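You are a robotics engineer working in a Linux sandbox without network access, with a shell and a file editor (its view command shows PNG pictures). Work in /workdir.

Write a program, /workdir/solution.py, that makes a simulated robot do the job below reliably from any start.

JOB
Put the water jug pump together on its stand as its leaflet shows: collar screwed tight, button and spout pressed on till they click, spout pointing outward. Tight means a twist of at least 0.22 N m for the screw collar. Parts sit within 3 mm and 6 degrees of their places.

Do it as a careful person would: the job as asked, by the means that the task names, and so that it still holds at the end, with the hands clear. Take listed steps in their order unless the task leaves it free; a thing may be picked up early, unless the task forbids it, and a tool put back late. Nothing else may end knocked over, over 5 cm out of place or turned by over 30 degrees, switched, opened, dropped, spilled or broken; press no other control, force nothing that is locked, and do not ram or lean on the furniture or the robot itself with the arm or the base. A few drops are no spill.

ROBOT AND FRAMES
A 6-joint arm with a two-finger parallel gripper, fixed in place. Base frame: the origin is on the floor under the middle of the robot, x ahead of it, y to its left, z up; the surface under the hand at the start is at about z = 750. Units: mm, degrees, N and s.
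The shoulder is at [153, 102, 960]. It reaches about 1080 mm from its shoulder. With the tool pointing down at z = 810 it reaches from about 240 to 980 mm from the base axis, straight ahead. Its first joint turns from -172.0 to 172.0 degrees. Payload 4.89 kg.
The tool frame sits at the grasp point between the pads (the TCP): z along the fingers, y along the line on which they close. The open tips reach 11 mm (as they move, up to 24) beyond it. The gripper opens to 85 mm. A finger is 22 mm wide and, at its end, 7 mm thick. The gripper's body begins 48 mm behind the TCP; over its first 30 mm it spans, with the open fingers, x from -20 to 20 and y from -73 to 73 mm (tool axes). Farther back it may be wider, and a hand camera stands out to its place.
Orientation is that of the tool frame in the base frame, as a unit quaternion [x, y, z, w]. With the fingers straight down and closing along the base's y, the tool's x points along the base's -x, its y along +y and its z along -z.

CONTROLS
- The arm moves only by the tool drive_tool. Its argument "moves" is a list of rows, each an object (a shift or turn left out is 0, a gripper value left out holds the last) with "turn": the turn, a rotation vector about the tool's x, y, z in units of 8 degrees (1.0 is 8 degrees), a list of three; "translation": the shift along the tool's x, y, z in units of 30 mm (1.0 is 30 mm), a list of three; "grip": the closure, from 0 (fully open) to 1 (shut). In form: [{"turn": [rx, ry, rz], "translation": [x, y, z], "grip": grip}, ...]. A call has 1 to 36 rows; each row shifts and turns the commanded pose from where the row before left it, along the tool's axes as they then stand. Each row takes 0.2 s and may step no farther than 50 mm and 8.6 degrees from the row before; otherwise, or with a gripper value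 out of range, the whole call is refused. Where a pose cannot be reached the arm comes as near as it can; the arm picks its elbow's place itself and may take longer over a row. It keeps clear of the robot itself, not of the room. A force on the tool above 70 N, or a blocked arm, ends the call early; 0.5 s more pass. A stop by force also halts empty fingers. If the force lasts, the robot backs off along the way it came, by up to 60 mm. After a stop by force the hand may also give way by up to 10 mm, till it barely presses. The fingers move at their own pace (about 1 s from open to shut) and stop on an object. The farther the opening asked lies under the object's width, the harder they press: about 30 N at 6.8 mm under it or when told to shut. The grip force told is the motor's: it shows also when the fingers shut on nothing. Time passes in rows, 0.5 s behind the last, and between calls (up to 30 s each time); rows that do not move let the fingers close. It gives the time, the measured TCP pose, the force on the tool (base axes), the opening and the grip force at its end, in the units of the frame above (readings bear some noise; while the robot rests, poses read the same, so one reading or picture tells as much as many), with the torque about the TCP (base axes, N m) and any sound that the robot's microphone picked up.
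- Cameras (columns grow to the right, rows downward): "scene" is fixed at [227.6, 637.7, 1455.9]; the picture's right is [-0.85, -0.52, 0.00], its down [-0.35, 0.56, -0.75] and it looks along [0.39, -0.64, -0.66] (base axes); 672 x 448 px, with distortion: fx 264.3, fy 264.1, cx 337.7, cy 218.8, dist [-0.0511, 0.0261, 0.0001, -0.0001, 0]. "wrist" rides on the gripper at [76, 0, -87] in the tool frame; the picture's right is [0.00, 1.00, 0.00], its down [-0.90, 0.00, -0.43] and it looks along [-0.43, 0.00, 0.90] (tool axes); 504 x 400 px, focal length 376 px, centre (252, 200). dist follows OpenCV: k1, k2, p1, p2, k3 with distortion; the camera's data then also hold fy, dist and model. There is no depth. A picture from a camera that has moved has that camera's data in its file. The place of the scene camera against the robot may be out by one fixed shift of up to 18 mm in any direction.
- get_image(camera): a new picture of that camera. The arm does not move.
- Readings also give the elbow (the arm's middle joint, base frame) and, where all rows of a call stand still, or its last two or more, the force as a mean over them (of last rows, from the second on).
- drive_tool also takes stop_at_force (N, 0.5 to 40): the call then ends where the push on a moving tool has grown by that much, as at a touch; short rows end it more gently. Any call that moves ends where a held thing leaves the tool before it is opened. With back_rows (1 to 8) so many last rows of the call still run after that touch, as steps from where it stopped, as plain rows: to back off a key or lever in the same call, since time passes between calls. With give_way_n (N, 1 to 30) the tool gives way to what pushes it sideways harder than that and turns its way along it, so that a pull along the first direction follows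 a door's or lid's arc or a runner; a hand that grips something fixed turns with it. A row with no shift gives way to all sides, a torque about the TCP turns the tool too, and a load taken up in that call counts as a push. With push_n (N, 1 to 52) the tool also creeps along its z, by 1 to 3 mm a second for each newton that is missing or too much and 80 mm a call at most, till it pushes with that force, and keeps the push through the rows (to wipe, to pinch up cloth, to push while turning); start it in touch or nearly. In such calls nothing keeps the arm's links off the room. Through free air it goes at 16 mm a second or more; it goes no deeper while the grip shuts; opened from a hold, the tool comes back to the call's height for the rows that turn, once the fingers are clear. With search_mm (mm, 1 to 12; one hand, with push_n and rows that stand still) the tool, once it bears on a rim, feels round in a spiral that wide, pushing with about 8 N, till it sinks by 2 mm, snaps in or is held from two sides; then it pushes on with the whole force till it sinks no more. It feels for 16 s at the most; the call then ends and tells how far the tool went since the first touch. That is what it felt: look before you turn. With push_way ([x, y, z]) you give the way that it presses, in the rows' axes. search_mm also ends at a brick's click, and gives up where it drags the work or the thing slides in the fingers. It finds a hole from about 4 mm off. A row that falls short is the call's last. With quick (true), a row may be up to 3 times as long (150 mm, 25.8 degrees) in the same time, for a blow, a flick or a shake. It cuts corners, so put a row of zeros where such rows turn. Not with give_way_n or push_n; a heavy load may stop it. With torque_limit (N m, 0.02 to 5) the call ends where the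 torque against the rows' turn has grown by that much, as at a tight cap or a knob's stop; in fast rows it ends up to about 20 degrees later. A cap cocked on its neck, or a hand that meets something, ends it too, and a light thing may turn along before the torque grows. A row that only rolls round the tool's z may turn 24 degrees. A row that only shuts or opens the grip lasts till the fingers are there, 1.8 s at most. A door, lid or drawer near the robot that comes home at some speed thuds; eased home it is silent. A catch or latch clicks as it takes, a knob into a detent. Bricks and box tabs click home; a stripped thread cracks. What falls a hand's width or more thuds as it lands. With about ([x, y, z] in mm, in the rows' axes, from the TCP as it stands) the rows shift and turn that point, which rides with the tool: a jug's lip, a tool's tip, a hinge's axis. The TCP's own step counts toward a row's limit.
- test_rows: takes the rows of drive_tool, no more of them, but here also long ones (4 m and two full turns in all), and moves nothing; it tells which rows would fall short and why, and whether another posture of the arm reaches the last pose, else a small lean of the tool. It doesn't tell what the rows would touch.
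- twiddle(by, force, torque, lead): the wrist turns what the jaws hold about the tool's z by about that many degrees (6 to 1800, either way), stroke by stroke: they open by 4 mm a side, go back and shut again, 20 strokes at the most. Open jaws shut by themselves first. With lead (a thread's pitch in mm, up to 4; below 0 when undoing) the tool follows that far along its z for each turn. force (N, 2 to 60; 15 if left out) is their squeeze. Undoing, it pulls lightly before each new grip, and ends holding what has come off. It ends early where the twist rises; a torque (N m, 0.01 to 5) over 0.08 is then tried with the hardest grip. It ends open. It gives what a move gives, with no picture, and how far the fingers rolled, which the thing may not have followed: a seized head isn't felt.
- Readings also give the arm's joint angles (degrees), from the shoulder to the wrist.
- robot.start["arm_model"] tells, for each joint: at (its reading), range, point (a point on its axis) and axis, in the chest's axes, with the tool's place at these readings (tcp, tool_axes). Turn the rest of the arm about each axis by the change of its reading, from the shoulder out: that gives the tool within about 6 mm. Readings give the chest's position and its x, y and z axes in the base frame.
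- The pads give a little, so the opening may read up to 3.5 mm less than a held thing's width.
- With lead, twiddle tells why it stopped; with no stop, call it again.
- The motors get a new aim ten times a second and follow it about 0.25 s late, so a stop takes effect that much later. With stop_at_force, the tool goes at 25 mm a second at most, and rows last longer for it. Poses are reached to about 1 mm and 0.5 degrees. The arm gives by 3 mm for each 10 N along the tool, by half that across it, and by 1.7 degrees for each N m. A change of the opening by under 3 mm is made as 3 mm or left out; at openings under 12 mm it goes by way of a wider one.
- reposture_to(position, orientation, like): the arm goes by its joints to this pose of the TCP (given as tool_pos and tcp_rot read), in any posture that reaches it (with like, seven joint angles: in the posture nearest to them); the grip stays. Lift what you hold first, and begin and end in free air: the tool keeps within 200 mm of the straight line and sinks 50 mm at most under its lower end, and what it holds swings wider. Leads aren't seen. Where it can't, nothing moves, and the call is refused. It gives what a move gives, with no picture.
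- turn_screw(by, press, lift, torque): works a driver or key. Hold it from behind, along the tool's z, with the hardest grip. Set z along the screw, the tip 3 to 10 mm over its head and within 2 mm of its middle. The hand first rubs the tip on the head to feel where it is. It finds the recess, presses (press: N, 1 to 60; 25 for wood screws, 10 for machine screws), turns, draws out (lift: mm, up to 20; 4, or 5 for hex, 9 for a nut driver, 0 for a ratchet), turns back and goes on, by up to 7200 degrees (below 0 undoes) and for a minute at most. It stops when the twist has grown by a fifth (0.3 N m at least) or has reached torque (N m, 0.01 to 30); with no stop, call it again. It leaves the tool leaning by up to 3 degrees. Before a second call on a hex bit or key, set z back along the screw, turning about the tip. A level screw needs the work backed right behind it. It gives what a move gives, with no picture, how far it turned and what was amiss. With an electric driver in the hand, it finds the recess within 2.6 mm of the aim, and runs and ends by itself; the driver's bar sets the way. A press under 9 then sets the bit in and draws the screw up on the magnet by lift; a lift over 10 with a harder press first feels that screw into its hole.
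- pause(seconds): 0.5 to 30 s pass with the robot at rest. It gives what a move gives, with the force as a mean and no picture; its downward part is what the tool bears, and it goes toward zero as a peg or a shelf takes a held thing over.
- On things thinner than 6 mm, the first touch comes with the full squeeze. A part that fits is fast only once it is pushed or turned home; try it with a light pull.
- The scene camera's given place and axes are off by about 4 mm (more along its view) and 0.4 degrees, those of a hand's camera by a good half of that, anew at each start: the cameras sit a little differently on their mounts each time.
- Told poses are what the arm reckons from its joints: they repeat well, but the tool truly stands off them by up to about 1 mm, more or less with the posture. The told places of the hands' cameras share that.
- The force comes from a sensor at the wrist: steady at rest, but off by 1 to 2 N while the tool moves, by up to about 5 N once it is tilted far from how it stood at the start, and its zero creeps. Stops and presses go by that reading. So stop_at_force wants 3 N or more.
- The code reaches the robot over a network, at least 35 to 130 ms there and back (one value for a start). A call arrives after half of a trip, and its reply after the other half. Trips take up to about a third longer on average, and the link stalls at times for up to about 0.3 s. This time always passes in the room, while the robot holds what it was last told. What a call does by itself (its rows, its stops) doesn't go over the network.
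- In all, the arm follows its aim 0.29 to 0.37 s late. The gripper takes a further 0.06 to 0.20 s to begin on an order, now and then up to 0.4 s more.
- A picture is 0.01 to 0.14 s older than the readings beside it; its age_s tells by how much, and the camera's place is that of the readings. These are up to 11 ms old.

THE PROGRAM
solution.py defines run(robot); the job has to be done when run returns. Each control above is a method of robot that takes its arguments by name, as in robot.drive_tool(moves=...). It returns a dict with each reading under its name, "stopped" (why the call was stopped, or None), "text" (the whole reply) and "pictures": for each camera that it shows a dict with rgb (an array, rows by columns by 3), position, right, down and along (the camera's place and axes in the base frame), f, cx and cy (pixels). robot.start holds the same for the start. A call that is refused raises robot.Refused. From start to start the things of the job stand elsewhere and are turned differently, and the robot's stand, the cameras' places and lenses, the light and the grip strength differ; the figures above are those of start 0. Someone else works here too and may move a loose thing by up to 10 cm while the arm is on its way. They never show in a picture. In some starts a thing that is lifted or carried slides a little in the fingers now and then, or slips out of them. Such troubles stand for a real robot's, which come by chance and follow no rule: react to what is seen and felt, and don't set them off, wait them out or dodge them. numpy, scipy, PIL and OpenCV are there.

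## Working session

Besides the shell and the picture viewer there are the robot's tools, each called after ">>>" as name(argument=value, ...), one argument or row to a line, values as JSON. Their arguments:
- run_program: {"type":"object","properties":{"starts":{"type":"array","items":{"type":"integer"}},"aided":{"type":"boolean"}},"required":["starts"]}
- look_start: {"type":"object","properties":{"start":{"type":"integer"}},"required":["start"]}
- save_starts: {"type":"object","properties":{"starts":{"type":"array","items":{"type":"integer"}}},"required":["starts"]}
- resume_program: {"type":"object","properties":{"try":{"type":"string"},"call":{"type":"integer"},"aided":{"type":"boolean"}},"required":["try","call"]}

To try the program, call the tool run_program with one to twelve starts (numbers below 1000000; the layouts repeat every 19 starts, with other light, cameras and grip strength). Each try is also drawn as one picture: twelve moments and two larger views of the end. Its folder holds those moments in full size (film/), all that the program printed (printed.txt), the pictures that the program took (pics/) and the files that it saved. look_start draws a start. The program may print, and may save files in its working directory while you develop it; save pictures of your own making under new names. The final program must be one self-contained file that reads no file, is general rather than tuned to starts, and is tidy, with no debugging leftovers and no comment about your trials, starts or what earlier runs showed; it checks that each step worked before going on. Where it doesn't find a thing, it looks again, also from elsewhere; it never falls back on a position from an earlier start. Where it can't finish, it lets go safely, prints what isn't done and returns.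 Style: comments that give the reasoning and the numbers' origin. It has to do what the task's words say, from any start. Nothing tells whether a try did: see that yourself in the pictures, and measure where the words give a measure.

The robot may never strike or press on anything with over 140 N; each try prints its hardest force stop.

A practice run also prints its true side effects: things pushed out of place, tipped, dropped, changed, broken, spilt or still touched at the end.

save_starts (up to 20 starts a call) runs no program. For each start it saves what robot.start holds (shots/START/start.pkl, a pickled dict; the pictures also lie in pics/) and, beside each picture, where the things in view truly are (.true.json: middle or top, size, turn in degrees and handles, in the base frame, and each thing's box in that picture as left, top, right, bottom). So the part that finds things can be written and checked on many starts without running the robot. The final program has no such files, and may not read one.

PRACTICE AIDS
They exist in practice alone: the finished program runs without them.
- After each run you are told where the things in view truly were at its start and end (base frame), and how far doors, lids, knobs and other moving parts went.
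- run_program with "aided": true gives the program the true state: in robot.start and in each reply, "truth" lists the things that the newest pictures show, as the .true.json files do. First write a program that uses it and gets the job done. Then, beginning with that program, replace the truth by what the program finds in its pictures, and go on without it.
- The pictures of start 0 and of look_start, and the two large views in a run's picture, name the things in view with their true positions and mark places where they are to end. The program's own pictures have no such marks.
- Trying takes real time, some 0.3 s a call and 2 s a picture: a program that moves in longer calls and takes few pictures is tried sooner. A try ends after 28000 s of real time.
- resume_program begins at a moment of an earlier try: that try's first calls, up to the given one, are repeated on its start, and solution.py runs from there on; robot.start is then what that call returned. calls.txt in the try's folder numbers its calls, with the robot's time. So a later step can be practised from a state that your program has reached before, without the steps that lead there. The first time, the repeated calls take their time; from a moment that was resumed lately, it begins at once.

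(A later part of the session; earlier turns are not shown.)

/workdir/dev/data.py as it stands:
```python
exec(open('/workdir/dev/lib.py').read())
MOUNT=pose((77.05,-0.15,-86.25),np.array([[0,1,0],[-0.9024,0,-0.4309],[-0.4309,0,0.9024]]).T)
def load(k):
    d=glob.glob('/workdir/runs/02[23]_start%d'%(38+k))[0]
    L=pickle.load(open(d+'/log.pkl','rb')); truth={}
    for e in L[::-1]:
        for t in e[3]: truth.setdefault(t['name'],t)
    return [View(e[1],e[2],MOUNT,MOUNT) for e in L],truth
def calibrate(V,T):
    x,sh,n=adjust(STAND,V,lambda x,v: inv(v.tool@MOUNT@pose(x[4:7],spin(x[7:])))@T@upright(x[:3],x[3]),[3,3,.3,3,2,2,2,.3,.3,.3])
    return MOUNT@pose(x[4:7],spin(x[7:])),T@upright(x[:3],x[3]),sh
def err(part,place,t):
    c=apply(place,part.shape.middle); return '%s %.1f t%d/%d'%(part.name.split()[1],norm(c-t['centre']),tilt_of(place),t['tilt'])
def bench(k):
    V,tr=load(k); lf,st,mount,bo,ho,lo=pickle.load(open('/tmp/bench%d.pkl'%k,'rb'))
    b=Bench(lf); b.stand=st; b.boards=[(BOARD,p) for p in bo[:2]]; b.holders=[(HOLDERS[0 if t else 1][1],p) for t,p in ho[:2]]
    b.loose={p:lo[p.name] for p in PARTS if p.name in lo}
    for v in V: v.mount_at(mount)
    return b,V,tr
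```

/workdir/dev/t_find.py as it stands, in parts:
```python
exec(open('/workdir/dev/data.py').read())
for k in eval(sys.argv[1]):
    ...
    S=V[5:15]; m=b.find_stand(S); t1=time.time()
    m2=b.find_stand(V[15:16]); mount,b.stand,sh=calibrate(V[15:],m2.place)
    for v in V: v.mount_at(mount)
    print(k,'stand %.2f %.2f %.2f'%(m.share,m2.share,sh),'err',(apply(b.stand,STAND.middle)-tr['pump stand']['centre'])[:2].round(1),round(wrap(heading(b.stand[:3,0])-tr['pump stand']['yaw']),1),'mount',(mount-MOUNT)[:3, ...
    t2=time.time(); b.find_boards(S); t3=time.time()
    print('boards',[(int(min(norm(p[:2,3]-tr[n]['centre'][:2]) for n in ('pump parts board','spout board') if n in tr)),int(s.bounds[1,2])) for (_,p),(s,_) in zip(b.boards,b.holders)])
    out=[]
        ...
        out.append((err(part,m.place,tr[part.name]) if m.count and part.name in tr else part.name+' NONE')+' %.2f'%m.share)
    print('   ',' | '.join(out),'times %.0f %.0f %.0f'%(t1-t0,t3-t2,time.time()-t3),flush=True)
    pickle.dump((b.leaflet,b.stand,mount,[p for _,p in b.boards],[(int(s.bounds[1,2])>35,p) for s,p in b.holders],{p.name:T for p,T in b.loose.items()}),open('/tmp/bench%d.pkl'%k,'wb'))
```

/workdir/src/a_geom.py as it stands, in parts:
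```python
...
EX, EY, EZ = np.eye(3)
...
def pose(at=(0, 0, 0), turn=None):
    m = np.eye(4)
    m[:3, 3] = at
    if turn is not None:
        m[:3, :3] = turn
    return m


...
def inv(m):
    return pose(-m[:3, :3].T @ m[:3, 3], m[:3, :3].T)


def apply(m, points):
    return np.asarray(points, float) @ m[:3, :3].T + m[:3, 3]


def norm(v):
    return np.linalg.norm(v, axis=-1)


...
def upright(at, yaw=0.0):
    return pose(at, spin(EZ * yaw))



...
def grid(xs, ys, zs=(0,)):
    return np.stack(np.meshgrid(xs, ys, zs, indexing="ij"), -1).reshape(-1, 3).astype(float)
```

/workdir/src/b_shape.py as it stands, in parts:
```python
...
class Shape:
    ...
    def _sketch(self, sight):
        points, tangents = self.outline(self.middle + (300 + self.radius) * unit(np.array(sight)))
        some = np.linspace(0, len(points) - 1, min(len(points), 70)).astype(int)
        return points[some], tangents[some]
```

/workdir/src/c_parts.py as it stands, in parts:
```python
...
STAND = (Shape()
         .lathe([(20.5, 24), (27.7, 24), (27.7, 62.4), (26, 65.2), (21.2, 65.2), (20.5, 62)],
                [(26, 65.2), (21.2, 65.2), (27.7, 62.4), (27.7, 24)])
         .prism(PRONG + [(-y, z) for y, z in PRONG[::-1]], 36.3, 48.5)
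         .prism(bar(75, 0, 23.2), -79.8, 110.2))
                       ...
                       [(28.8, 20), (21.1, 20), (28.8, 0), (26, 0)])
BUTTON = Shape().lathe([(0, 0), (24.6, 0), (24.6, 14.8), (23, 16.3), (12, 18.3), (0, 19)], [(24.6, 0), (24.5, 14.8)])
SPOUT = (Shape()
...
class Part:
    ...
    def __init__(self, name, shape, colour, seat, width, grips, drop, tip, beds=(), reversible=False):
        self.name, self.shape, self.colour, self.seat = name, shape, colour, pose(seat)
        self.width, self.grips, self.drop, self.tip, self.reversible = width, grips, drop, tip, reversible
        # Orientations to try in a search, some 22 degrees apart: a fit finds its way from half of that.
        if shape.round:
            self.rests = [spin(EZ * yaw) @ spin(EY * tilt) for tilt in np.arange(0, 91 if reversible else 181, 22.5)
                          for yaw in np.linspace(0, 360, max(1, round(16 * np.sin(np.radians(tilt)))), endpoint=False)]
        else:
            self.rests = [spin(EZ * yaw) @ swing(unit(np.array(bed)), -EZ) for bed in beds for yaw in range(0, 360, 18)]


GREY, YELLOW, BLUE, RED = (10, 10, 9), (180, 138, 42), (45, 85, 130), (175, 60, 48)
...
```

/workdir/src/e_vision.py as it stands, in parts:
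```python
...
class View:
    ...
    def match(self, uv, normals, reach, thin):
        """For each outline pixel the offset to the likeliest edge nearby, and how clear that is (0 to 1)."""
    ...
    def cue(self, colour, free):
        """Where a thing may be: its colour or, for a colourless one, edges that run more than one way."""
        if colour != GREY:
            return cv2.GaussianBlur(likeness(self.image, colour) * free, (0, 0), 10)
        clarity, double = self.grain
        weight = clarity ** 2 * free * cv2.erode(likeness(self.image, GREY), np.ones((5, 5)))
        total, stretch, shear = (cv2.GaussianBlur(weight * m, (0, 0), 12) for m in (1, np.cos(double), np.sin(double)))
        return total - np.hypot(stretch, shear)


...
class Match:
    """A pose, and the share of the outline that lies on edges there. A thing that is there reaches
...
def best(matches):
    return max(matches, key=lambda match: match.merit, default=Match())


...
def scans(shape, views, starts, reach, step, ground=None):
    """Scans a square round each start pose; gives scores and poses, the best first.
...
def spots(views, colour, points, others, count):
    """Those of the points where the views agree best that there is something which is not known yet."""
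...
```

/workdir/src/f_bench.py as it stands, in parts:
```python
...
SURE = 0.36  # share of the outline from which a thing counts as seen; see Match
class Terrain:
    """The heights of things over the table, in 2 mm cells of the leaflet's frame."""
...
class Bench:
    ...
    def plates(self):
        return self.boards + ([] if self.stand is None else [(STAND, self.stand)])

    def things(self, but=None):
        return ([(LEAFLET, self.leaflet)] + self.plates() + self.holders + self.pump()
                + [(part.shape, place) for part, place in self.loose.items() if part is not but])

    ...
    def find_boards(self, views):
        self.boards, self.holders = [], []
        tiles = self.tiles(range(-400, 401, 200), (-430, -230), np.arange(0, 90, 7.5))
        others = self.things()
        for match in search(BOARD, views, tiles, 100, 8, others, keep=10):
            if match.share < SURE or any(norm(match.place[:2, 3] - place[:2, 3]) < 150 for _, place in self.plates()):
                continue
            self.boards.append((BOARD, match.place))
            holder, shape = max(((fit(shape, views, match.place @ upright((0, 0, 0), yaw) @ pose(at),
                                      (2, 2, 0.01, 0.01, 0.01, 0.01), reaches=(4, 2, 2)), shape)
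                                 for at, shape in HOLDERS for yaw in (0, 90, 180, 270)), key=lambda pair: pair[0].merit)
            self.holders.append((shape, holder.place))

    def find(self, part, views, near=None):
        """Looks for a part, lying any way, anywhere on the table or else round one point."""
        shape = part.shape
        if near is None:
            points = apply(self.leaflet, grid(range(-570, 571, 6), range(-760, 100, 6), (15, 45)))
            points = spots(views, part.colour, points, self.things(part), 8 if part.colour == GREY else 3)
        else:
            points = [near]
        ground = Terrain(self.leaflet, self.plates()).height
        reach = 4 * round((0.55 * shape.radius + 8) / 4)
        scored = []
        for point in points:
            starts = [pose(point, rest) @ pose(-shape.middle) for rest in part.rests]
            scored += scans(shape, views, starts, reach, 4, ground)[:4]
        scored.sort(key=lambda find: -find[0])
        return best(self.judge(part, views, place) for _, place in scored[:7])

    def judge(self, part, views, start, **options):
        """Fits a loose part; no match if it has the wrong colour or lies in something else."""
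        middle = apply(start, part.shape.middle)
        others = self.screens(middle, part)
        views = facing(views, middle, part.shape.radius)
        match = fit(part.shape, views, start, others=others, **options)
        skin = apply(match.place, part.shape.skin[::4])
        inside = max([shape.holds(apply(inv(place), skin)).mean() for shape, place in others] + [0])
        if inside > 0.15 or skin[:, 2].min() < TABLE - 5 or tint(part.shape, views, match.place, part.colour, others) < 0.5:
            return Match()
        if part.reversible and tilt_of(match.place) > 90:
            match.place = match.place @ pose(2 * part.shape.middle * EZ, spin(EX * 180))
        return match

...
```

View /workdir/pics/log.png

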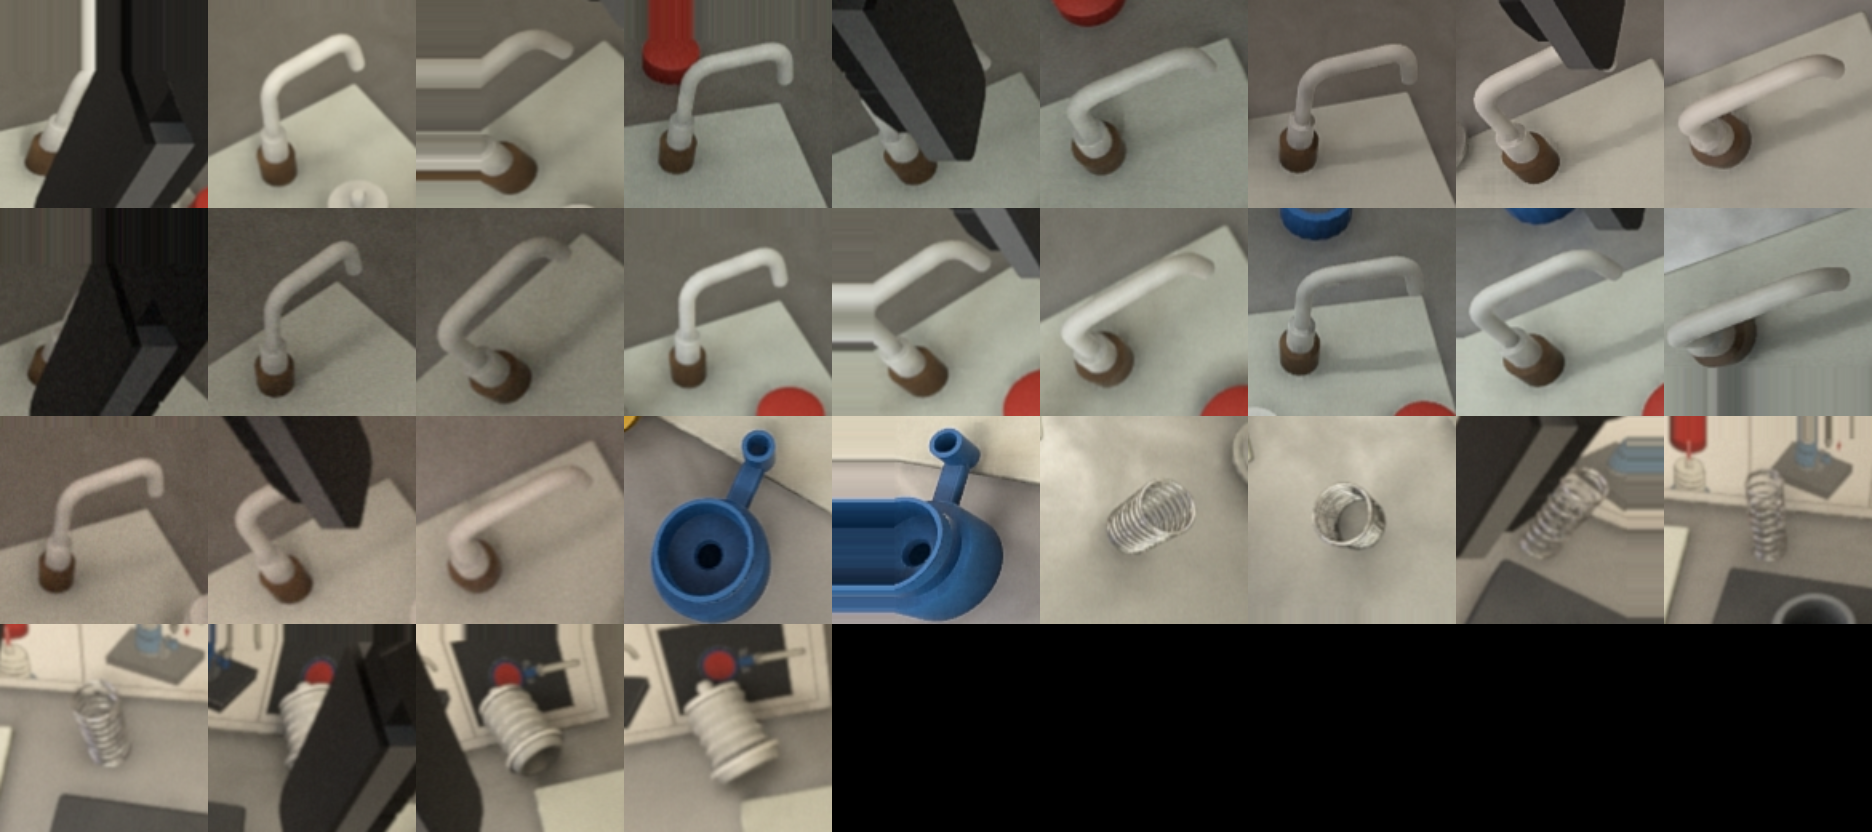

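```bash
cd /workdir; python - <<'E'
p='/workdir/src/b_shape.py'; s=open(p).read()
s=s.replace('''        some = np.linspace(0, len(points) - 1, min(len(points), 70)).astype(int)
''','''        some, apart = [], np.full(len(points), np.inf)
        while len(some) < min(len(points), 70):  # spread evenly, so that a small feature counts
            some.append(apart.argmax())
            apart = np.minimum(apart, norm(points - points[some[-1]]))
''')
open(p,'w').write(s)
p='/workdir/src/c_parts.py'; s=open(p).read()
s=s.replace("range(0, 360, 18)","range(0, 360, 12)")
s=s.replace("[(24.6, 0), (24.5, 14.8)])","[(24.6, 0), (24.5, 14.8), (5.2, 0)])")
open(p,'w').write(s)
p='/workdir/src/e_vision.py'; s=open(p).read()
s=s.replace("return total - np.hypot(stretch, shear)","return total - 0.8 * np.hypot(stretch, shear)")
open(p,'w').write(s)
p='/workdir/src/f_bench.py'; s=open(p).read()
a=s.index("    def find(self"); b=s.index("    def judge(")
s=s[:a]+'''    def find(self, part, views, points=None):
        """Looks for a part, lying any way, round the given points or else anywhere on the table."""
        shape = part.shape
        if points is None:
            everywhere = apply(self.leaflet, grid(range(-570, 571, 6), range(-760, 100, 6), (15, 45)))
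            points = [place[:3, 3] + 55 * EZ for _, place in self.holders if part is spout]
            points += spots(views, part.colour, everywhere, self.things(part), 24 if part.colour == GREY else 4)
        ground = Terrain(self.leaflet, self.plates()).height
        reach = 4 * round((0.55 * shape.radius + 8) / 4)
        found, top = Match(), 0.2
        for point in points:
            starts = [pose(point, rest) @ pose(-shape.middle) for rest in part.rests]
            for score, place in scans(shape, views, starts, reach, 4, ground)[:6]:
                top = max(top, score)
                if score > 0.8 * top:
                    found = best([found, self.judge(part, views, place)])
            if found.share > 0.5 and top > 0.3:
                break
        return found

'''+s[b:]
s=s.replace("if match.share < SURE or any(","if len(self.boards) == 2 or match.share < SURE or any(")
open(p,'w').write(s)
p='/workdir/dev/data.py'; s=open(p).read()
s=s.replace("'%s %.1f t%d/%d'%(part.name.split()[1],norm(c-t['centre']),","'%s %.0f,%.0f t%d/%d'%(part.name.split()[1][:4],norm((c-t['centre'])[:2]),(c-t['centre'])[2],")
open(p,'w').write(s)
p='/workdir/dev/t_find.py'; s=open(p).read()
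s=s.replace("mount,b.stand,sh=calibrate(V[15:],m2.place)","md=pose(STAND.middle); mount,b.stand,sh=max((calibrate(V[15:],m2.place@md@upright((0,0,0),y)@inv(md)) for y in (0,180)),key=lambda r:r[2])")
s=s.replace("    print(k,'stand","    if 0: print(k,'stand").replace("    print('boards'","    if 0: print('boards'").replace("print('   ',' | '","print(k,'%.2f'%sh,' | '")
open(p,'w').write(s)
E
export OMP_NUM_THREADS=1 OPENBLAS_NUM_THREADS=1; (python dev/t_find.py "range(0,10)" > /tmp/o1 2>&1 & python dev/t_find.py "range(10,19)" >/tmp/o2 2>&1; wait); cat /tmp/o1 /tmp/o2
```

```text
0 0.79 body 1,1 t5/10 0.41 | coll 1,1 t12/12 0.58 | bung 1,2 t12/16 0.68 | butt 1,3 t0/0 0.79 | ring 1,1 t2/0 0.69 | spou 1,-1 t1/2 0.65 | bell 1,2 t0/0 0.53 | spri 1,2 t0/0 0.54 | tube 5,6 t22/0 0.54 times 5 3 18
1 0.73 body 1,2 t0/0 0.63 | coll 1,1 t10/9 0.71 | bung 0,2 t0/0 0.74 | butt 0,3 t0/0 0.86 | ring 1,1 t3/0 0.88 | spou 1,-1 t2/2 0.69 | bell 1,3 t0/0 0.61 | spri 1,4 t1/0 0.48 | tube 1,2 t0/0 0.68 times 4 3 14
2 0.78 body 1,2 t9/10 0.67 | coll 0,2 t1/0 0.82 | bung 1,2 t1/0 0.77 | butt 0,2 t1/0 0.82 | ring 0,2 t0/0 0.83 | spou 1,-0 t1/2 0.65 | bell 0,2 t0/0 0.53 | spri 0,0 t2/0 0.50 | tube 1,2 t0/0 0.70 times 4 3 10
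3 0.77 body 1,2 t0/0 0.73 | coll 1,1 t11/11 0.77 | bung 1,1 t25/25 0.86 | butt 1,2 t1/0 0.88 | ring 1,2 t2/0 0.80 | spou 1,-1 t2/2 0.70 | bell 1,3 t1/0 0.62 | spri 2,0 t0/0 0.60 | tube 1,2 t0/0 0.72 times 4 3 6
4 0.76 body 1,2 t9/9 0.69 | coll 1,3 t1/0 0.81 | bung 1,2 t1/0 0.81 | butt 1,2 t0/0 0.89 | ring 1,3 t1/0 0.88 | spou 1,1 t1/2 0.63 | bell 1,3 t0/0 0.57 | spri 1,1 t1/0 0.55 | tube 1,3 t0/0 0.57 times 4 3 10
5 0.74 body 1,3 t0/0 0.62 | coll 1,1 t1/0 0.80 | bung 1,1 t1/0 0.83 | butt 0,2 t1/0 0.81 | ring 1,2 t0/0 0.89 | spou 1,-0 t2/2 0.68 | bell 1,3 t0/0 0.52 | spri 1,4 t0/0 0.53 | tube 1,3 t0/0 0.71 times 4 3 7
6 0.47 body 0,3 t0/0 0.65 | coll 0,2 t1/0 0.78 | bung 1,2 t1/0 0.80 | butt 1,1 t5/0 0.83 | ring 1,3 t0/0 0.85 | spou 1,0 t2/2 0.68 | bell 0,2 t0/0 0.59 | spri 1,-2 t1/0 0.55 | tube 2,3 t0/0 0.68 times 4 3 8
7 0.72 body 1,2 t8/9 0.61 | coll 0,2 t5/9 0.78 | bung 1,2 t1/0 0.77 | butt 0,1 t2/0 0.84 | ring 1,2 t1/0 0.81 | spou 0,-1 t1/2 0.65 | bell 1,3 t0/0 0.54 | spri 1,3 t0/0 0.43 | tube 0,3 t0/0 0.59 times 4 3 10
8 0.77 body 1,3 t1/0 0.55 | coll 1,3 t1/0 0.77 | bung 1,2 t3/0 0.76 | butt 1,2 t2/0 0.77 | ring 1,1 t1/0 0.78 | spou 1,-0 t2/2 0.66 | bell 1,3 t0/0 0.50 | spri 2,-1 t0/0 0.53 | tube 2,2 t0/0 0.63 times 4 3 10
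9 0.28 body 3,2 t0/0 0.72 | coll 4,-0 t2/0 0.77 | bung 5,3 t1/0 0.79 | butt 3,2 t1/0 0.71 | ring 4,2 t35/34 0.68 | spou 6,-0 t3/2 0.50 | bell 5,2 t94/96 0.58 | spri 3,0 t0/0 0.58 | tube 4,2 t0/0 0.53 times 4 3 8
10 0.73 body 0,4 t0/0 0.62 | coll 1,-0 t15/16 0.79 | bung 1,1 t0/0 0.78 | butt 1,2 t19/19 0.79 | ring 1,2 t4/0 0.70 | spou 1,1 t2/2 0.58 | bell 0,1 t0/0 0.59 | spri 1,2 t0/0 0.43 | tube 1,3 t0/0 0.63 times 4 3 11
11 0.76 body 1,3 t0/0 0.73 | coll 1,2 t8/10 0.78 | bung 1,2 t1/0 0.81 | butt 1,2 t1/0 0.88 | ring 1,2 t0/0 0.88 | spou 1,-1 t2/2 0.68 | bell 0,2 t0/0 0.55 | spri 2,2 t0/0 0.55 | tube 1,2 t0/0 0.56 times 4 3 9
12 0.80 body 1,1 t0/0 0.71 | coll 1,1 t1/0 0.77 | bung 1,2 t17/16 0.75 | butt 1,2 t1/0 0.82 | ring 2,3 t2/0 0.76 | spou 2,-1 t1/2 0.66 | bell 2,2 t0/0 0.57 | spri 2,-2 t0/0 0.56 | tube 1,2 t1/0 0.64 times 4 3 6
13 0.77 body 1,4 t0/0 0.63 | coll 1,1 t0/0 0.70 | bung 1,2 t23/22 0.70 | butt 1,2 t2/0 0.87 | ring 1,1 t3/0 0.91 | spou 0,-1 t2/2 0.68 | bell 1,2 t0/0 0.69 | spri 1,-1 t1/0 0.58 | tube 2,4 t0/0 0.59 times 4 3 9
14 0.78 body 1,3 t0/0 0.65 | coll 1,-2 t1/0 0.84 | bung 0,1 t1/0 0.82 | butt 1,3 t2/0 0.87 | ring 1,3 t1/0 0.85 | spou 0,-1 t2/2 0.69 | bell 0,1 t0/0 0.64 | spri 1,2 t1/0 0.53 | tube 1,2 t1/0 0.78 times 4 3 7
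15 0.78 body 1,0 t10/10 0.76 | coll 0,2 t0/0 0.80 | bung 1,2 t1/0 0.80 | butt 1,2 t2/0 0.85 | ring 1,4 t0/0 0.87 | spou 1,-1 t2/2 0.59 | bell 1,2 t0/0 0.55 | spri 1,-3 t1/0 0.56 | tube 1,4 t0/0 0.68 times 4 3 16
16 0.79 body 1,3 t0/0 0.69 | coll 2,2 t7/9 0.81 | bung 2,1 t2/0 0.82 | butt 1,3 t1/0 0.79 | ring 1,3 t1/0 0.89 | spou 0,-1 t1/2 0.70 | bell 1,2 t0/0 0.63 | spri 1,-1 t0/0 0.57 | tube 2,3 t1/0 0.55 times 4 3 10
17 0.45 pump body NONE 0.00 | coll 3,-4 t177/11 0.38 | bung 2,1 t177/0 0.45 | press button NONE 0.00 | valve ring NONE 0.00 | spou 3,-11 t3/2 0.55 | bell 2,-6 t0/0 0.45 | spri 5,-1 t15/0 0.43 | tube 2,-6 t1/0 0.60 times 4 3 32
18 0.45 body 4,-0 t0/0 0.54 | coll 4,-3 t2/0 0.71 | bung 5,-1 t0/0 0.68 | butt 4,-1 t0/0 0.81 | ring 5,-1 t26/29 0.74 | spou 5,-5 t3/2 0.53 | bell 220,8 t12/68 0.28 | spri 4,-2 t0/0 0.44 | tube 4,-1 t1/0 0.69 times 4 3 22
```

```bash
cd /workdir && ls -la src dev && cat src/a_geom.py src/b_shape.py src/c_parts.py
```

```text
dev:
total 108
drwxr-xr-x 2 agent agent 4096 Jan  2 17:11 .
drwxr-xr-x 9 agent agent 4096 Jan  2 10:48 ..
-rw-r--r-- 1 agent agent 1978 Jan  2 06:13 base.py
-rw-r--r-- 1 agent agent  425 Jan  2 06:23 cal0.py
-rw-r--r-- 1 agent agent  801 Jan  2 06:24 cal1.py
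-rw-r--r-- 1 agent agent 2496 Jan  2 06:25 cal2.py
-rw-r--r-- 1 agent agent 2284 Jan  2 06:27 cal3.py
-rw-r--r-- 1 agent agent 1022 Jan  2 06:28 cal4.py
-rw-r--r-- 1 agent agent 1842 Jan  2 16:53 collect.py
-rw-r--r-- 1 agent agent  432 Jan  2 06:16 crop.py
-rw-r--r-- 1 agent agent 1131 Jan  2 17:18 data.py
-rw-r--r-- 1 agent agent 2667 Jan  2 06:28 geo.py
-rw-r--r-- 1 agent agent 1916 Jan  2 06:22 grid.py
-rw-r--r-- 1 agent agent 1294 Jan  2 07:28 lib.py
-rw-r--r-- 1 agent agent 1322 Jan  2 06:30 p1.py
-rw-r--r-- 1 agent agent 1262 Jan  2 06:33 p2.py
-rw-r--r-- 1 agent agent 2160 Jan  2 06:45 p3.py
-rw-r--r-- 1 agent agent  761 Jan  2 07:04 p4.py
-rw-r--r-- 1 agent agent 1090 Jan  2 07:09 p5.py
-rw-r--r-- 1 agent agent  858 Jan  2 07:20 p6.py
-rw-r--r-- 1 agent agent 4042 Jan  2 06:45 proto.py
-rw-r--r-- 1 agent agent  688 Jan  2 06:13 sheet.py
-rw-r--r-- 1 agent agent  657 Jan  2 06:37 showlog.py
-rw-r--r-- 1 agent agent  625 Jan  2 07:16 t1.py
-rw-r--r-- 1 agent agent  923 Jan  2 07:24 t2.py
-rw-r--r-- 1 agent agent 1257 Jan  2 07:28 t3.py
-rw-r--r-- 1 agent agent 1532 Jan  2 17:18 t_find.py

src:
total 60
drwxr-xr-x 2 agent agent  4096 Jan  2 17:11 .
drwxr-xr-x 9 agent agent  4096 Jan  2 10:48 ..
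-rw-r--r-- 1 agent agent  1729 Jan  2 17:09 a_geom.py
-rw-r--r-- 1 agent agent  7512 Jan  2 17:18 b_shape.py
-rw-r--r-- 1 agent agent  6579 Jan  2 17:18 c_parts.py
-rw-r--r-- 1 agent agent  3539 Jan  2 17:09 d_hand.py
-rw-r--r-- 1 agent agent 13595 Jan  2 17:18 e_vision.py
-rw-r--r-- 1 agent agent  7202 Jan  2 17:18 f_bench.py
-rw-r--r-- 1 agent agent  2125 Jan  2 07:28 g_arm.py
from functools import cached_property, lru_cache

import cv2
import numpy as np
from scipy.spatial import cKDTree
from scipy.spatial.transform import Rotation

# ---------------------------------------------------------------------------
# Poses are 4 x 4 matrices; lengths in mm, angles in degrees.
# ---------------------------------------------------------------------------
EX, EY, EZ = np.eye(3)
TABLE = 750.0  # height of the work surface, as the task gives it


def pose(at=(0, 0, 0), turn=None):
    m = np.eye(4)
    m[:3, 3] = at
    if turn is not None:
        m[:3, :3] = turn
    return m


def spin(vector):
    return cv2.Rodrigues(np.radians(np.asarray(vector, float)))[0]


def turn_of(matrix):
    return Rotation.from_matrix(matrix[:3, :3]).as_rotvec(degrees=True)


def inv(m):
    return pose(-m[:3, :3].T @ m[:3, 3], m[:3, :3].T)


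def apply(m, points):
    return np.asarray(points, float) @ m[:3, :3].T + m[:3, 3]


def norm(v):
    return np.linalg.norm(v, axis=-1)


def unit(v):
    return v / np.maximum(norm(v), 1e-9)[..., None]


def wrap(angle):
    return (angle + 180.0) % 360.0 - 180.0


def heading(v):
    return float(np.degrees(np.arctan2(v[1], v[0])))


def angle_between(a, b):
    return float(np.degrees(np.arctan2(norm(np.cross(a, b)), a @ b)))


def swing(a, b):
    """The shortest turn that takes direction a to direction b."""
    return spin(unit(np.cross(a, b)) * angle_between(a, b))


def tilt_of(m):
    return angle_between(m[:3, 2], EZ)


def upright(at, yaw=0.0):
    return pose(at, spin(EZ * yaw))



def raised(m, by):
    return pose(EZ * by) @ m


def grid(xs, ys, zs=(0,)):
    return np.stack(np.meshgrid(xs, ys, zs, indexing="ij"), -1).reshape(-1, 3).astype(float)

# ---------------------------------------------------------------------------
# Shapes: what a thing's outline looks like from any side.
# ---------------------------------------------------------------------------
class Shape:
    """A rigid thing made of turned pieces, prisms and pipes."""
    SPACING = 2.5  # between outline points, about 5 px in a close view

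    def __init__(self):
        self.creases = np.zeros((0, 6))  # sharp edges: point, tangent
        self.hoops = np.zeros((0, 8))    # round walls: middle, axis, radius, slope
        self.skin = np.zeros((0, 3))     # points all over the surface
        self.solids = []
        self.thin = False
        self.round = True                # the same all round its z axis

    @cached_property
    def bounds(self):
        return np.array([self.skin.min(0) - 1.5, self.skin.max(0) + 1.5])

    @cached_property
    def middle(self):
        return self.bounds.mean(0)

    @cached_property
    def radius(self):
        return norm(self.skin - self.middle).max()

    def _along(self, a, b):
        count = max(1, round(norm(b - a) / self.SPACING))
        return a + ((np.arange(count) + 0.5) / count)[:, None] * (b - a)

    def _circle(self, radius):
        count = max(8, round(2 * np.pi * radius / self.SPACING))
        a = np.arange(count) * 2 * np.pi / count
        return np.c_[np.cos(a), np.sin(a), 0 * a]

    @staticmethod
    def _section(polygon):
        """A test for points in a polygon that is shrunk by 0.5 mm, so that an edge does not hide itself."""
        low = polygon.min(0) - 2
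        mask = np.zeros(((polygon.max(0) + 2 - low) * 4).astype(int)[::-1], np.uint8)
        cv2.fillPoly(mask, [np.round((polygon - low) * 4).astype(np.int32)], 1)
        mask = cv2.erode(mask, np.ones((5, 5), np.uint8)) > 0
        return lambda a, b: mask[np.clip((b - low[1]) * 4 + 0.5, 0, mask.shape[0] - 1).astype(int),
                                 np.clip((a - low[0]) * 4 + 0.5, 0, mask.shape[1] - 1).astype(int)]

    def lathe(self, profile, rims, at=(0, 0, 0)):
        """A turned piece. profile: (r, z) corners, anticlockwise; rims: those that show as edges."""
        profile, at = np.array(profile, float), np.array(at, float)
        for r, z in rims:
            u = self._circle(r)
            self.creases = np.r_[self.creases, np.c_[at + r * u + z * EZ, np.cross(EZ, u)]]
        for a, b in zip(profile, np.roll(profile, -1, 0)):
            for r, z in self._along(a, b):
                self.skin = np.r_[self.skin, at + r * self._circle(r) + z * EZ]
                if r > 0 and b[1] - a[1] > 0.5 * norm(b - a) and norm(b - a) > 1.9:
                    self.hoops = np.r_[self.hoops, [[*(at + z * EZ), *EZ, r, (b[0] - a[0]) / (b[1] - a[1])]]]
        within = self._section(np.where(profile == 0, [-2, 0], profile))
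        self.solids.append(lambda p: within(np.hypot(p[..., 0] - at[0], p[..., 1] - at[1]), p[..., 2] - at[2]))
        return self

    def lines(self, *corners):
        """Sharp edges from corner to corner."""
        for a, b in zip(np.array(corners[:-1], float), np.array(corners[1:], float)):
            points = self._along(a, b)
            self.creases = np.r_[self.creases, np.c_[points, 0 * points + unit(b - a)]]
        return self

    def prism(self, section, x0, x1):
        """A bar along x with the given (y, z) section."""
        section = np.c_[np.zeros(len(section)), section]
        for a, b in zip(section, np.roll(section, -1, 0)):
            self.lines(b + x0 * EX, a + x0 * EX, a + x1 * EX, b + x1 * EX)
            face = self._along(a, b)[:, None] + self._along(x0 * EX, x1 * EX)
            self.skin = np.r_[self.skin, face.reshape(-1, 3)]
        within = self._section(section[:, 1:])
        self.solids.append(lambda p: within(p[..., 1], p[..., 2]) & (p[..., 0] > x0 + 0.5) & (p[..., 0] < x1 - 0.5))
        self.round = False
        return self

    def pipe(self, path, radius):
        """A round pipe along a line of points."""
        path = np.array(path, float)
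        middles = []
        for a, b in zip(path[:-1], path[1:]):
            axis = unit(b - a)
            for middle in self._along(a, b):
                middles.append(middle)
                self.hoops = np.r_[self.hoops, [[*middle, *axis, radius, 0]]]
                self.skin = np.r_[self.skin, middle + radius * self._circle(radius) @ swing(EZ, axis).T]
        tree = cKDTree(middles[1:-1])
        self.solids.append(lambda p: tree.query(p, distance_upper_bound=radius)[0] < radius - 0.5)
        self.round = False
        return self

    def wire(self, path):
        """A wire: so thin that it shows as one line and hides nothing."""
        self.creases = np.c_[path, unit(np.gradient(path, axis=0))]
        self.skin, self.thin = path, True
        return self

    def holds(self, points):
        """Which points (shape's frame) lie in the material."""
        return np.any([solid(points) for solid in self.solids] + [np.zeros(points.shape[:-1], bool)], 0)

    def hides(self, points, eye):
        """Which points this shape hides from the eye (all in the shape's frame)."""
        low, high = self.bounds
        ray = unit(eye - points)
        near, far = np.sort([(low - points) / (ray + 1e-9), (high - points) / (ray + 1e-9)], 0)
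        near, far = np.maximum(near.max(1), 1.2), np.minimum(far.min(1), norm(eye - points))
        hidden, some = np.zeros(len(points), bool), far > near
        stride = max(1.2, self.radius / 40)
        if some.any():
            steps = np.minimum(near[some, None] + np.arange(0, (far - near).max(), stride), far[some, None])
            hidden[some] = self.holds(points[some, None] + steps[..., None] * ray[some, None]).any(1)
        return hidden

    def outline(self, eye):
        """Points and tangents of all edges that the eye (shape's frame) sees."""
        middle, axis, radius, slope = self.hoops[:, :3], self.hoops[:, 3:6], self.hoops[:, 6], self.hoops[:, 7]
        height = ((eye - middle) * axis).sum(1)
        across = eye - middle - height[:, None] * axis
        cosine = (radius + slope * height) / np.maximum(norm(across), 1e-6)  # where a ray grazes the wall
        grazed, edges = np.abs(cosine) < 0.95, [self.creases]
        for side in (1, -1):
            sine = side * np.sqrt(np.maximum(1 - cosine ** 2, 0))
            out = cosine[:, None] * unit(across) + sine[:, None] * np.cross(axis, unit(across))
            edges.append(np.c_[middle + radius[:, None] * out, unit(axis + slope[:, None] * out)][grazed])
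        edges = np.concatenate(edges)
        edges = edges[~self.hides(edges[:, :3], eye)]
        return edges[:, :3], edges[:, 3:]


    def sketch(self, eye):
        """A coarse outline for searching: some 70 points, kept in store for sight lines 12 degrees apart."""
        sight = eye - self.middle
        turn = spin(EZ * (heading(sight) if self.round else 0))
        points, tangents = self._sketch(tuple(np.round(5 * unit(sight @ turn))))
        return points @ turn.T, tangents @ turn.T

    @lru_cache(maxsize=None)
    def _sketch(self, sight):
        points, tangents = self.outline(self.middle + (300 + self.radius) * unit(np.array(sight)))
        some, apart = [], np.full(len(points), np.inf)
        while len(some) < min(len(points), 70):  # spread evenly, so that a small feature counts
            some.append(apart.argmax())
            apart = np.minimum(apart, norm(points - points[some[-1]]))
        return points[some], tangents[some]

# ---------------------------------------------------------------------------
# The things of the job. Sizes were measured in close pictures, to about 0.2 mm.
# Each part's z runs up its axis from its foot; x points to the pump's outlet.
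# ---------------------------------------------------------------------------
def bar(half_width, z0, z1):
    return [(-half_width, z0), (half_width, z0), (half_width, z1), (-half_width, z1)]


def coil():
    """Nine right-hand turns, of which the first and the last lie nearly flat."""
    turns = np.arange(0, 9, 1 / 32)
    z = np.interp(turns, [0, 0.5, 1, 1.5, 7.5, 8, 8.5, 9], [0.7, 0.8, 2.2, 6.2, 58.3, 62.7, 64, 64.3])
    return np.c_[13.7 * np.cos(2 * np.pi * turns), 13.7 * np.sin(2 * np.pi * turns), z]


PRONG = [(19.1, 24), (19.1, 80), (10.8, 80), (7.85, 75.4), (7.85, 58)]
FOLDS = 13.1 + 8.1 * np.arange(5)


def printed(*corners):
    """An outline on the leaflet's face, from points (across, up the face)."""
    return [(x, -97 + 0.483 * s, 5 + 0.875 * s) for x, s in corners + corners[:1]]


# The leaflet is an A3 tent card, x to its right, y to its back; the lines are its three dark pictures of the stand.
LEAFLET = (Shape().prism([(-97, 0), (96, 0), (46.5, 265), (-97, 5)], -210, 210)
           .lines(*printed((-172, 243), (-106, 226), (-130, 190), (-197, 207)))
           .lines(*printed((29, 60), (94, 46), (72, 12), (9, 27)))
           .lines(*printed((107, 77), (186, 77), (186, 15), (107, 15))))
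BOARD = Shape().prism(bar(100, 0, 8), -100, 100)
# The two boards carry a holder each: its place on the board, and its shape.
HOLDERS = [(at, Shape().lathe([(6.5, 8), (13.8, 8), (13.8, top), (6.5, top)], [(13.8, top), (6.5, top), (13.8, 8)]))
           for at, top in (((-54, 49, 0), 40), ((-2, 54, 0), 28))]
STAND = (Shape()
         .lathe([(20.5, 24), (27.7, 24), (27.7, 62.4), (26, 65.2), (21.2, 65.2), (20.5, 62)],
                [(26, 65.2), (21.2, 65.2), (27.7, 62.4), (27.7, 24)])
         .prism(PRONG + [(-y, z) for y, z in PRONG[::-1]], 36.3, 48.5)
         .prism(bar(75, 0, 23.2), -79.8, 110.2))
BUNG = Shape().lathe([(8.8, 0), (18.3, 0), (19.8, 7.9), (26.8, 7.9), (26.8, 16), (8.8, 16)],
                     [(26.8, 16), (8.8, 16), (26.8, 7.9), (18.3, 0), (8.8, 0)])
BODY = (Shape()
        .lathe([(28.7, 0), (32.2, 0), (32.2, 29.4), (30.3, 34.9), (24.7, 34.9), (24.7, 45), (25.2, 46), (25.2, 57),
                (22.8, 57), (22.8, 34), (8, 34), (6.5, 32), (6.5, 28), (28.7, 28)],
               [(25.2, 57), (22.8, 57), (32.2, 0), (28.7, 0), (30.3, 34.9), (24.7, 34.9), (6.5, 32)])
        .lathe([(0, 17.7), (9.4, 17.7), (9.4, 40.8), (6.6, 40.8), (6.6, 22), (0, 22)],
               [(9.4, 40.8), (6.6, 40.8), (9.4, 17.7)], at=(64.8, 0, 0))
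        .prism(bar(6.7, 18.4, 25.8), 32, 56))
RISER = Shape().lathe([(0, 0), (5.2, 0), (6, 3), (6, 45.6), (11.1, 45.6), (11.1, 48.6), (6, 48.6), (6, 66), (5, 68), (0, 68)],
                      [(3.6, 68), (11.1, 48.6), (11.1, 45.6), (5.2, 0)])
RING = Shape().lathe([(6.35, 0), (11, 0), (11, 14), (6.35, 14)], [(11, 14), (6.35, 14), (11, 0), (6.35, 0)])
SPRING = Shape().wire(coil())
BELLOWS = Shape().lathe([(18.9, 0), (19.3, 0), (21.3, 2), (21.3, 6), (24.6, 6), (24.6, 9), (17.6, 9)]
                        + [corner for z in FOLDS for corner in ((20.6, z), (17.6, z + 4))]
                        + [(17.6, 51), (18.9, 51), (18.9, 53.8), (4.9, 53.8), (4.9, 62.5), (4, 64), (0, 64),
                           (0, 49), (15.5, 49), (15.5, 3)],
                        [(19.1, 0), (24.6, 6), (24.6, 9), (18.9, 51), (18.9, 53.8), (3.8, 64)] + [(20.6, z) for z in FOLDS])
COLLAR = Shape().lathe([(26, 0), (28.8, 0), (28.8, 20), (21.1, 20), (21.1, 18), (26, 18)],
                       [(28.8, 20), (21.1, 20), (28.8, 0), (26, 0)])
BUTTON = Shape().lathe([(0, 0), (24.6, 0), (24.6, 14.8), (23, 16.3), (12, 18.3), (0, 19)], [(24.6, 0), (24.5, 14.8), (5.2, 0)])
SPOUT = (Shape()
         .lathe([(0, 0), (5, 0), (6, 2), (6, 15), (9.2, 15), (9.2, 34.6), (0, 34.6)], [(9.2, 15), (9.2, 34.6), (5, 0)])
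         .pipe([(x, 0, z) for x, z in ((0, 34.6), (0, 63.8), (1, 69.5), (4, 74.4), (8.5, 78), (14, 79.7), (50.5, 84.3),
                                       (55.8, 84), (60.6, 82), (64.5, 78.4), (66.9, 73.8), (71.1, 60.4))], 5.25))



class Part:
    """One loose part.
    seat: where its foot ends up, in the stand's frame.      width: across the place where it is gripped.
    grips: heights on it for the finger tips, best first.    drop: from how far above the seat it finds its own way in.
    tip: the lean from which it falls back onto its foot; 0.7 of the angle at which it would balance.
    beds: for a part that is not round, the directions in it that can point down when it lies at rest."""

    def __init__(self, name, shape, colour, seat, width, grips, drop, tip, beds=(), reversible=False):
        self.name, self.shape, self.colour, self.seat = name, shape, colour, pose(seat)
        self.width, self.grips, self.drop, self.tip, self.reversible = width, grips, drop, tip, reversible
        # Orientations to try in a search, some 22 degrees apart: a fit finds its way from half of that.
        if shape.round:
            self.rests = [spin(EZ * yaw) @ spin(EY * tilt) for tilt in np.arange(0, 91 if reversible else 181, 22.5)
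                          for yaw in np.linspace(0, 360, max(1, round(16 * np.sin(np.radians(tilt)))), endpoint=False)]
        else:
            self.rests = [spin(EZ * yaw) @ swing(unit(np.array(bed)), -EZ) for bed in beds for yaw in range(0, 360, 12)]


GREY, YELLOW, BLUE, RED = (10, 10, 9), (180, 138, 42), (45, 85, 130), (175, 60, 48)
# In the order of the leaflet's steps 2 to 10.
PARTS = bung, body, riser, ring, spring, bellows, collar, button, spout = [
    Part("neck bung", BUNG, YELLOW, (0, 0, 57), 53.6, (5, 8), 6.5, 55),
    Part("pump body", BODY, BLUE, (0, 0, 43), 50, (37, 43), 8, 30,
         beds=((0, 0, -1), (0.01, 0, 1), (0.36, 0.93, 0), (0.36, -0.93, 0))),
    Part("riser tube", RISER, GREY, (0, 0, 32), 12, (50.5, 55, 59), 32, 0),
    Part("valve ring", RING, RED, (0, 0, 81), 22, (6.5, 4, 9), 16, 35, reversible=True),
    Part("pump spring", SPRING, GREY, (0, 0, 78), 29, (26, 36, 46), 12, 10, reversible=True),
    Part("pump bellows", BELLOWS, GREY, (0, 0, 94), 41, (20, 30, 40), 6, 15),
    Part("screw collar", COLLAR, BLUE, (0, 0, 87), 57.6, (4, 8, 12), 3, 50),
    Part("press button", BUTTON, RED, (0, 0, 148), 49.2, (3, 7), 3, 52),
    Part("pump spout", SPOUT, GREY, (64.8, 0, 70.3), 10.5, (35.5, 45, 52), 6, 0,
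         beds=((0, 0, -1), (0, 1, 0), (0, -1, 0)))]
```

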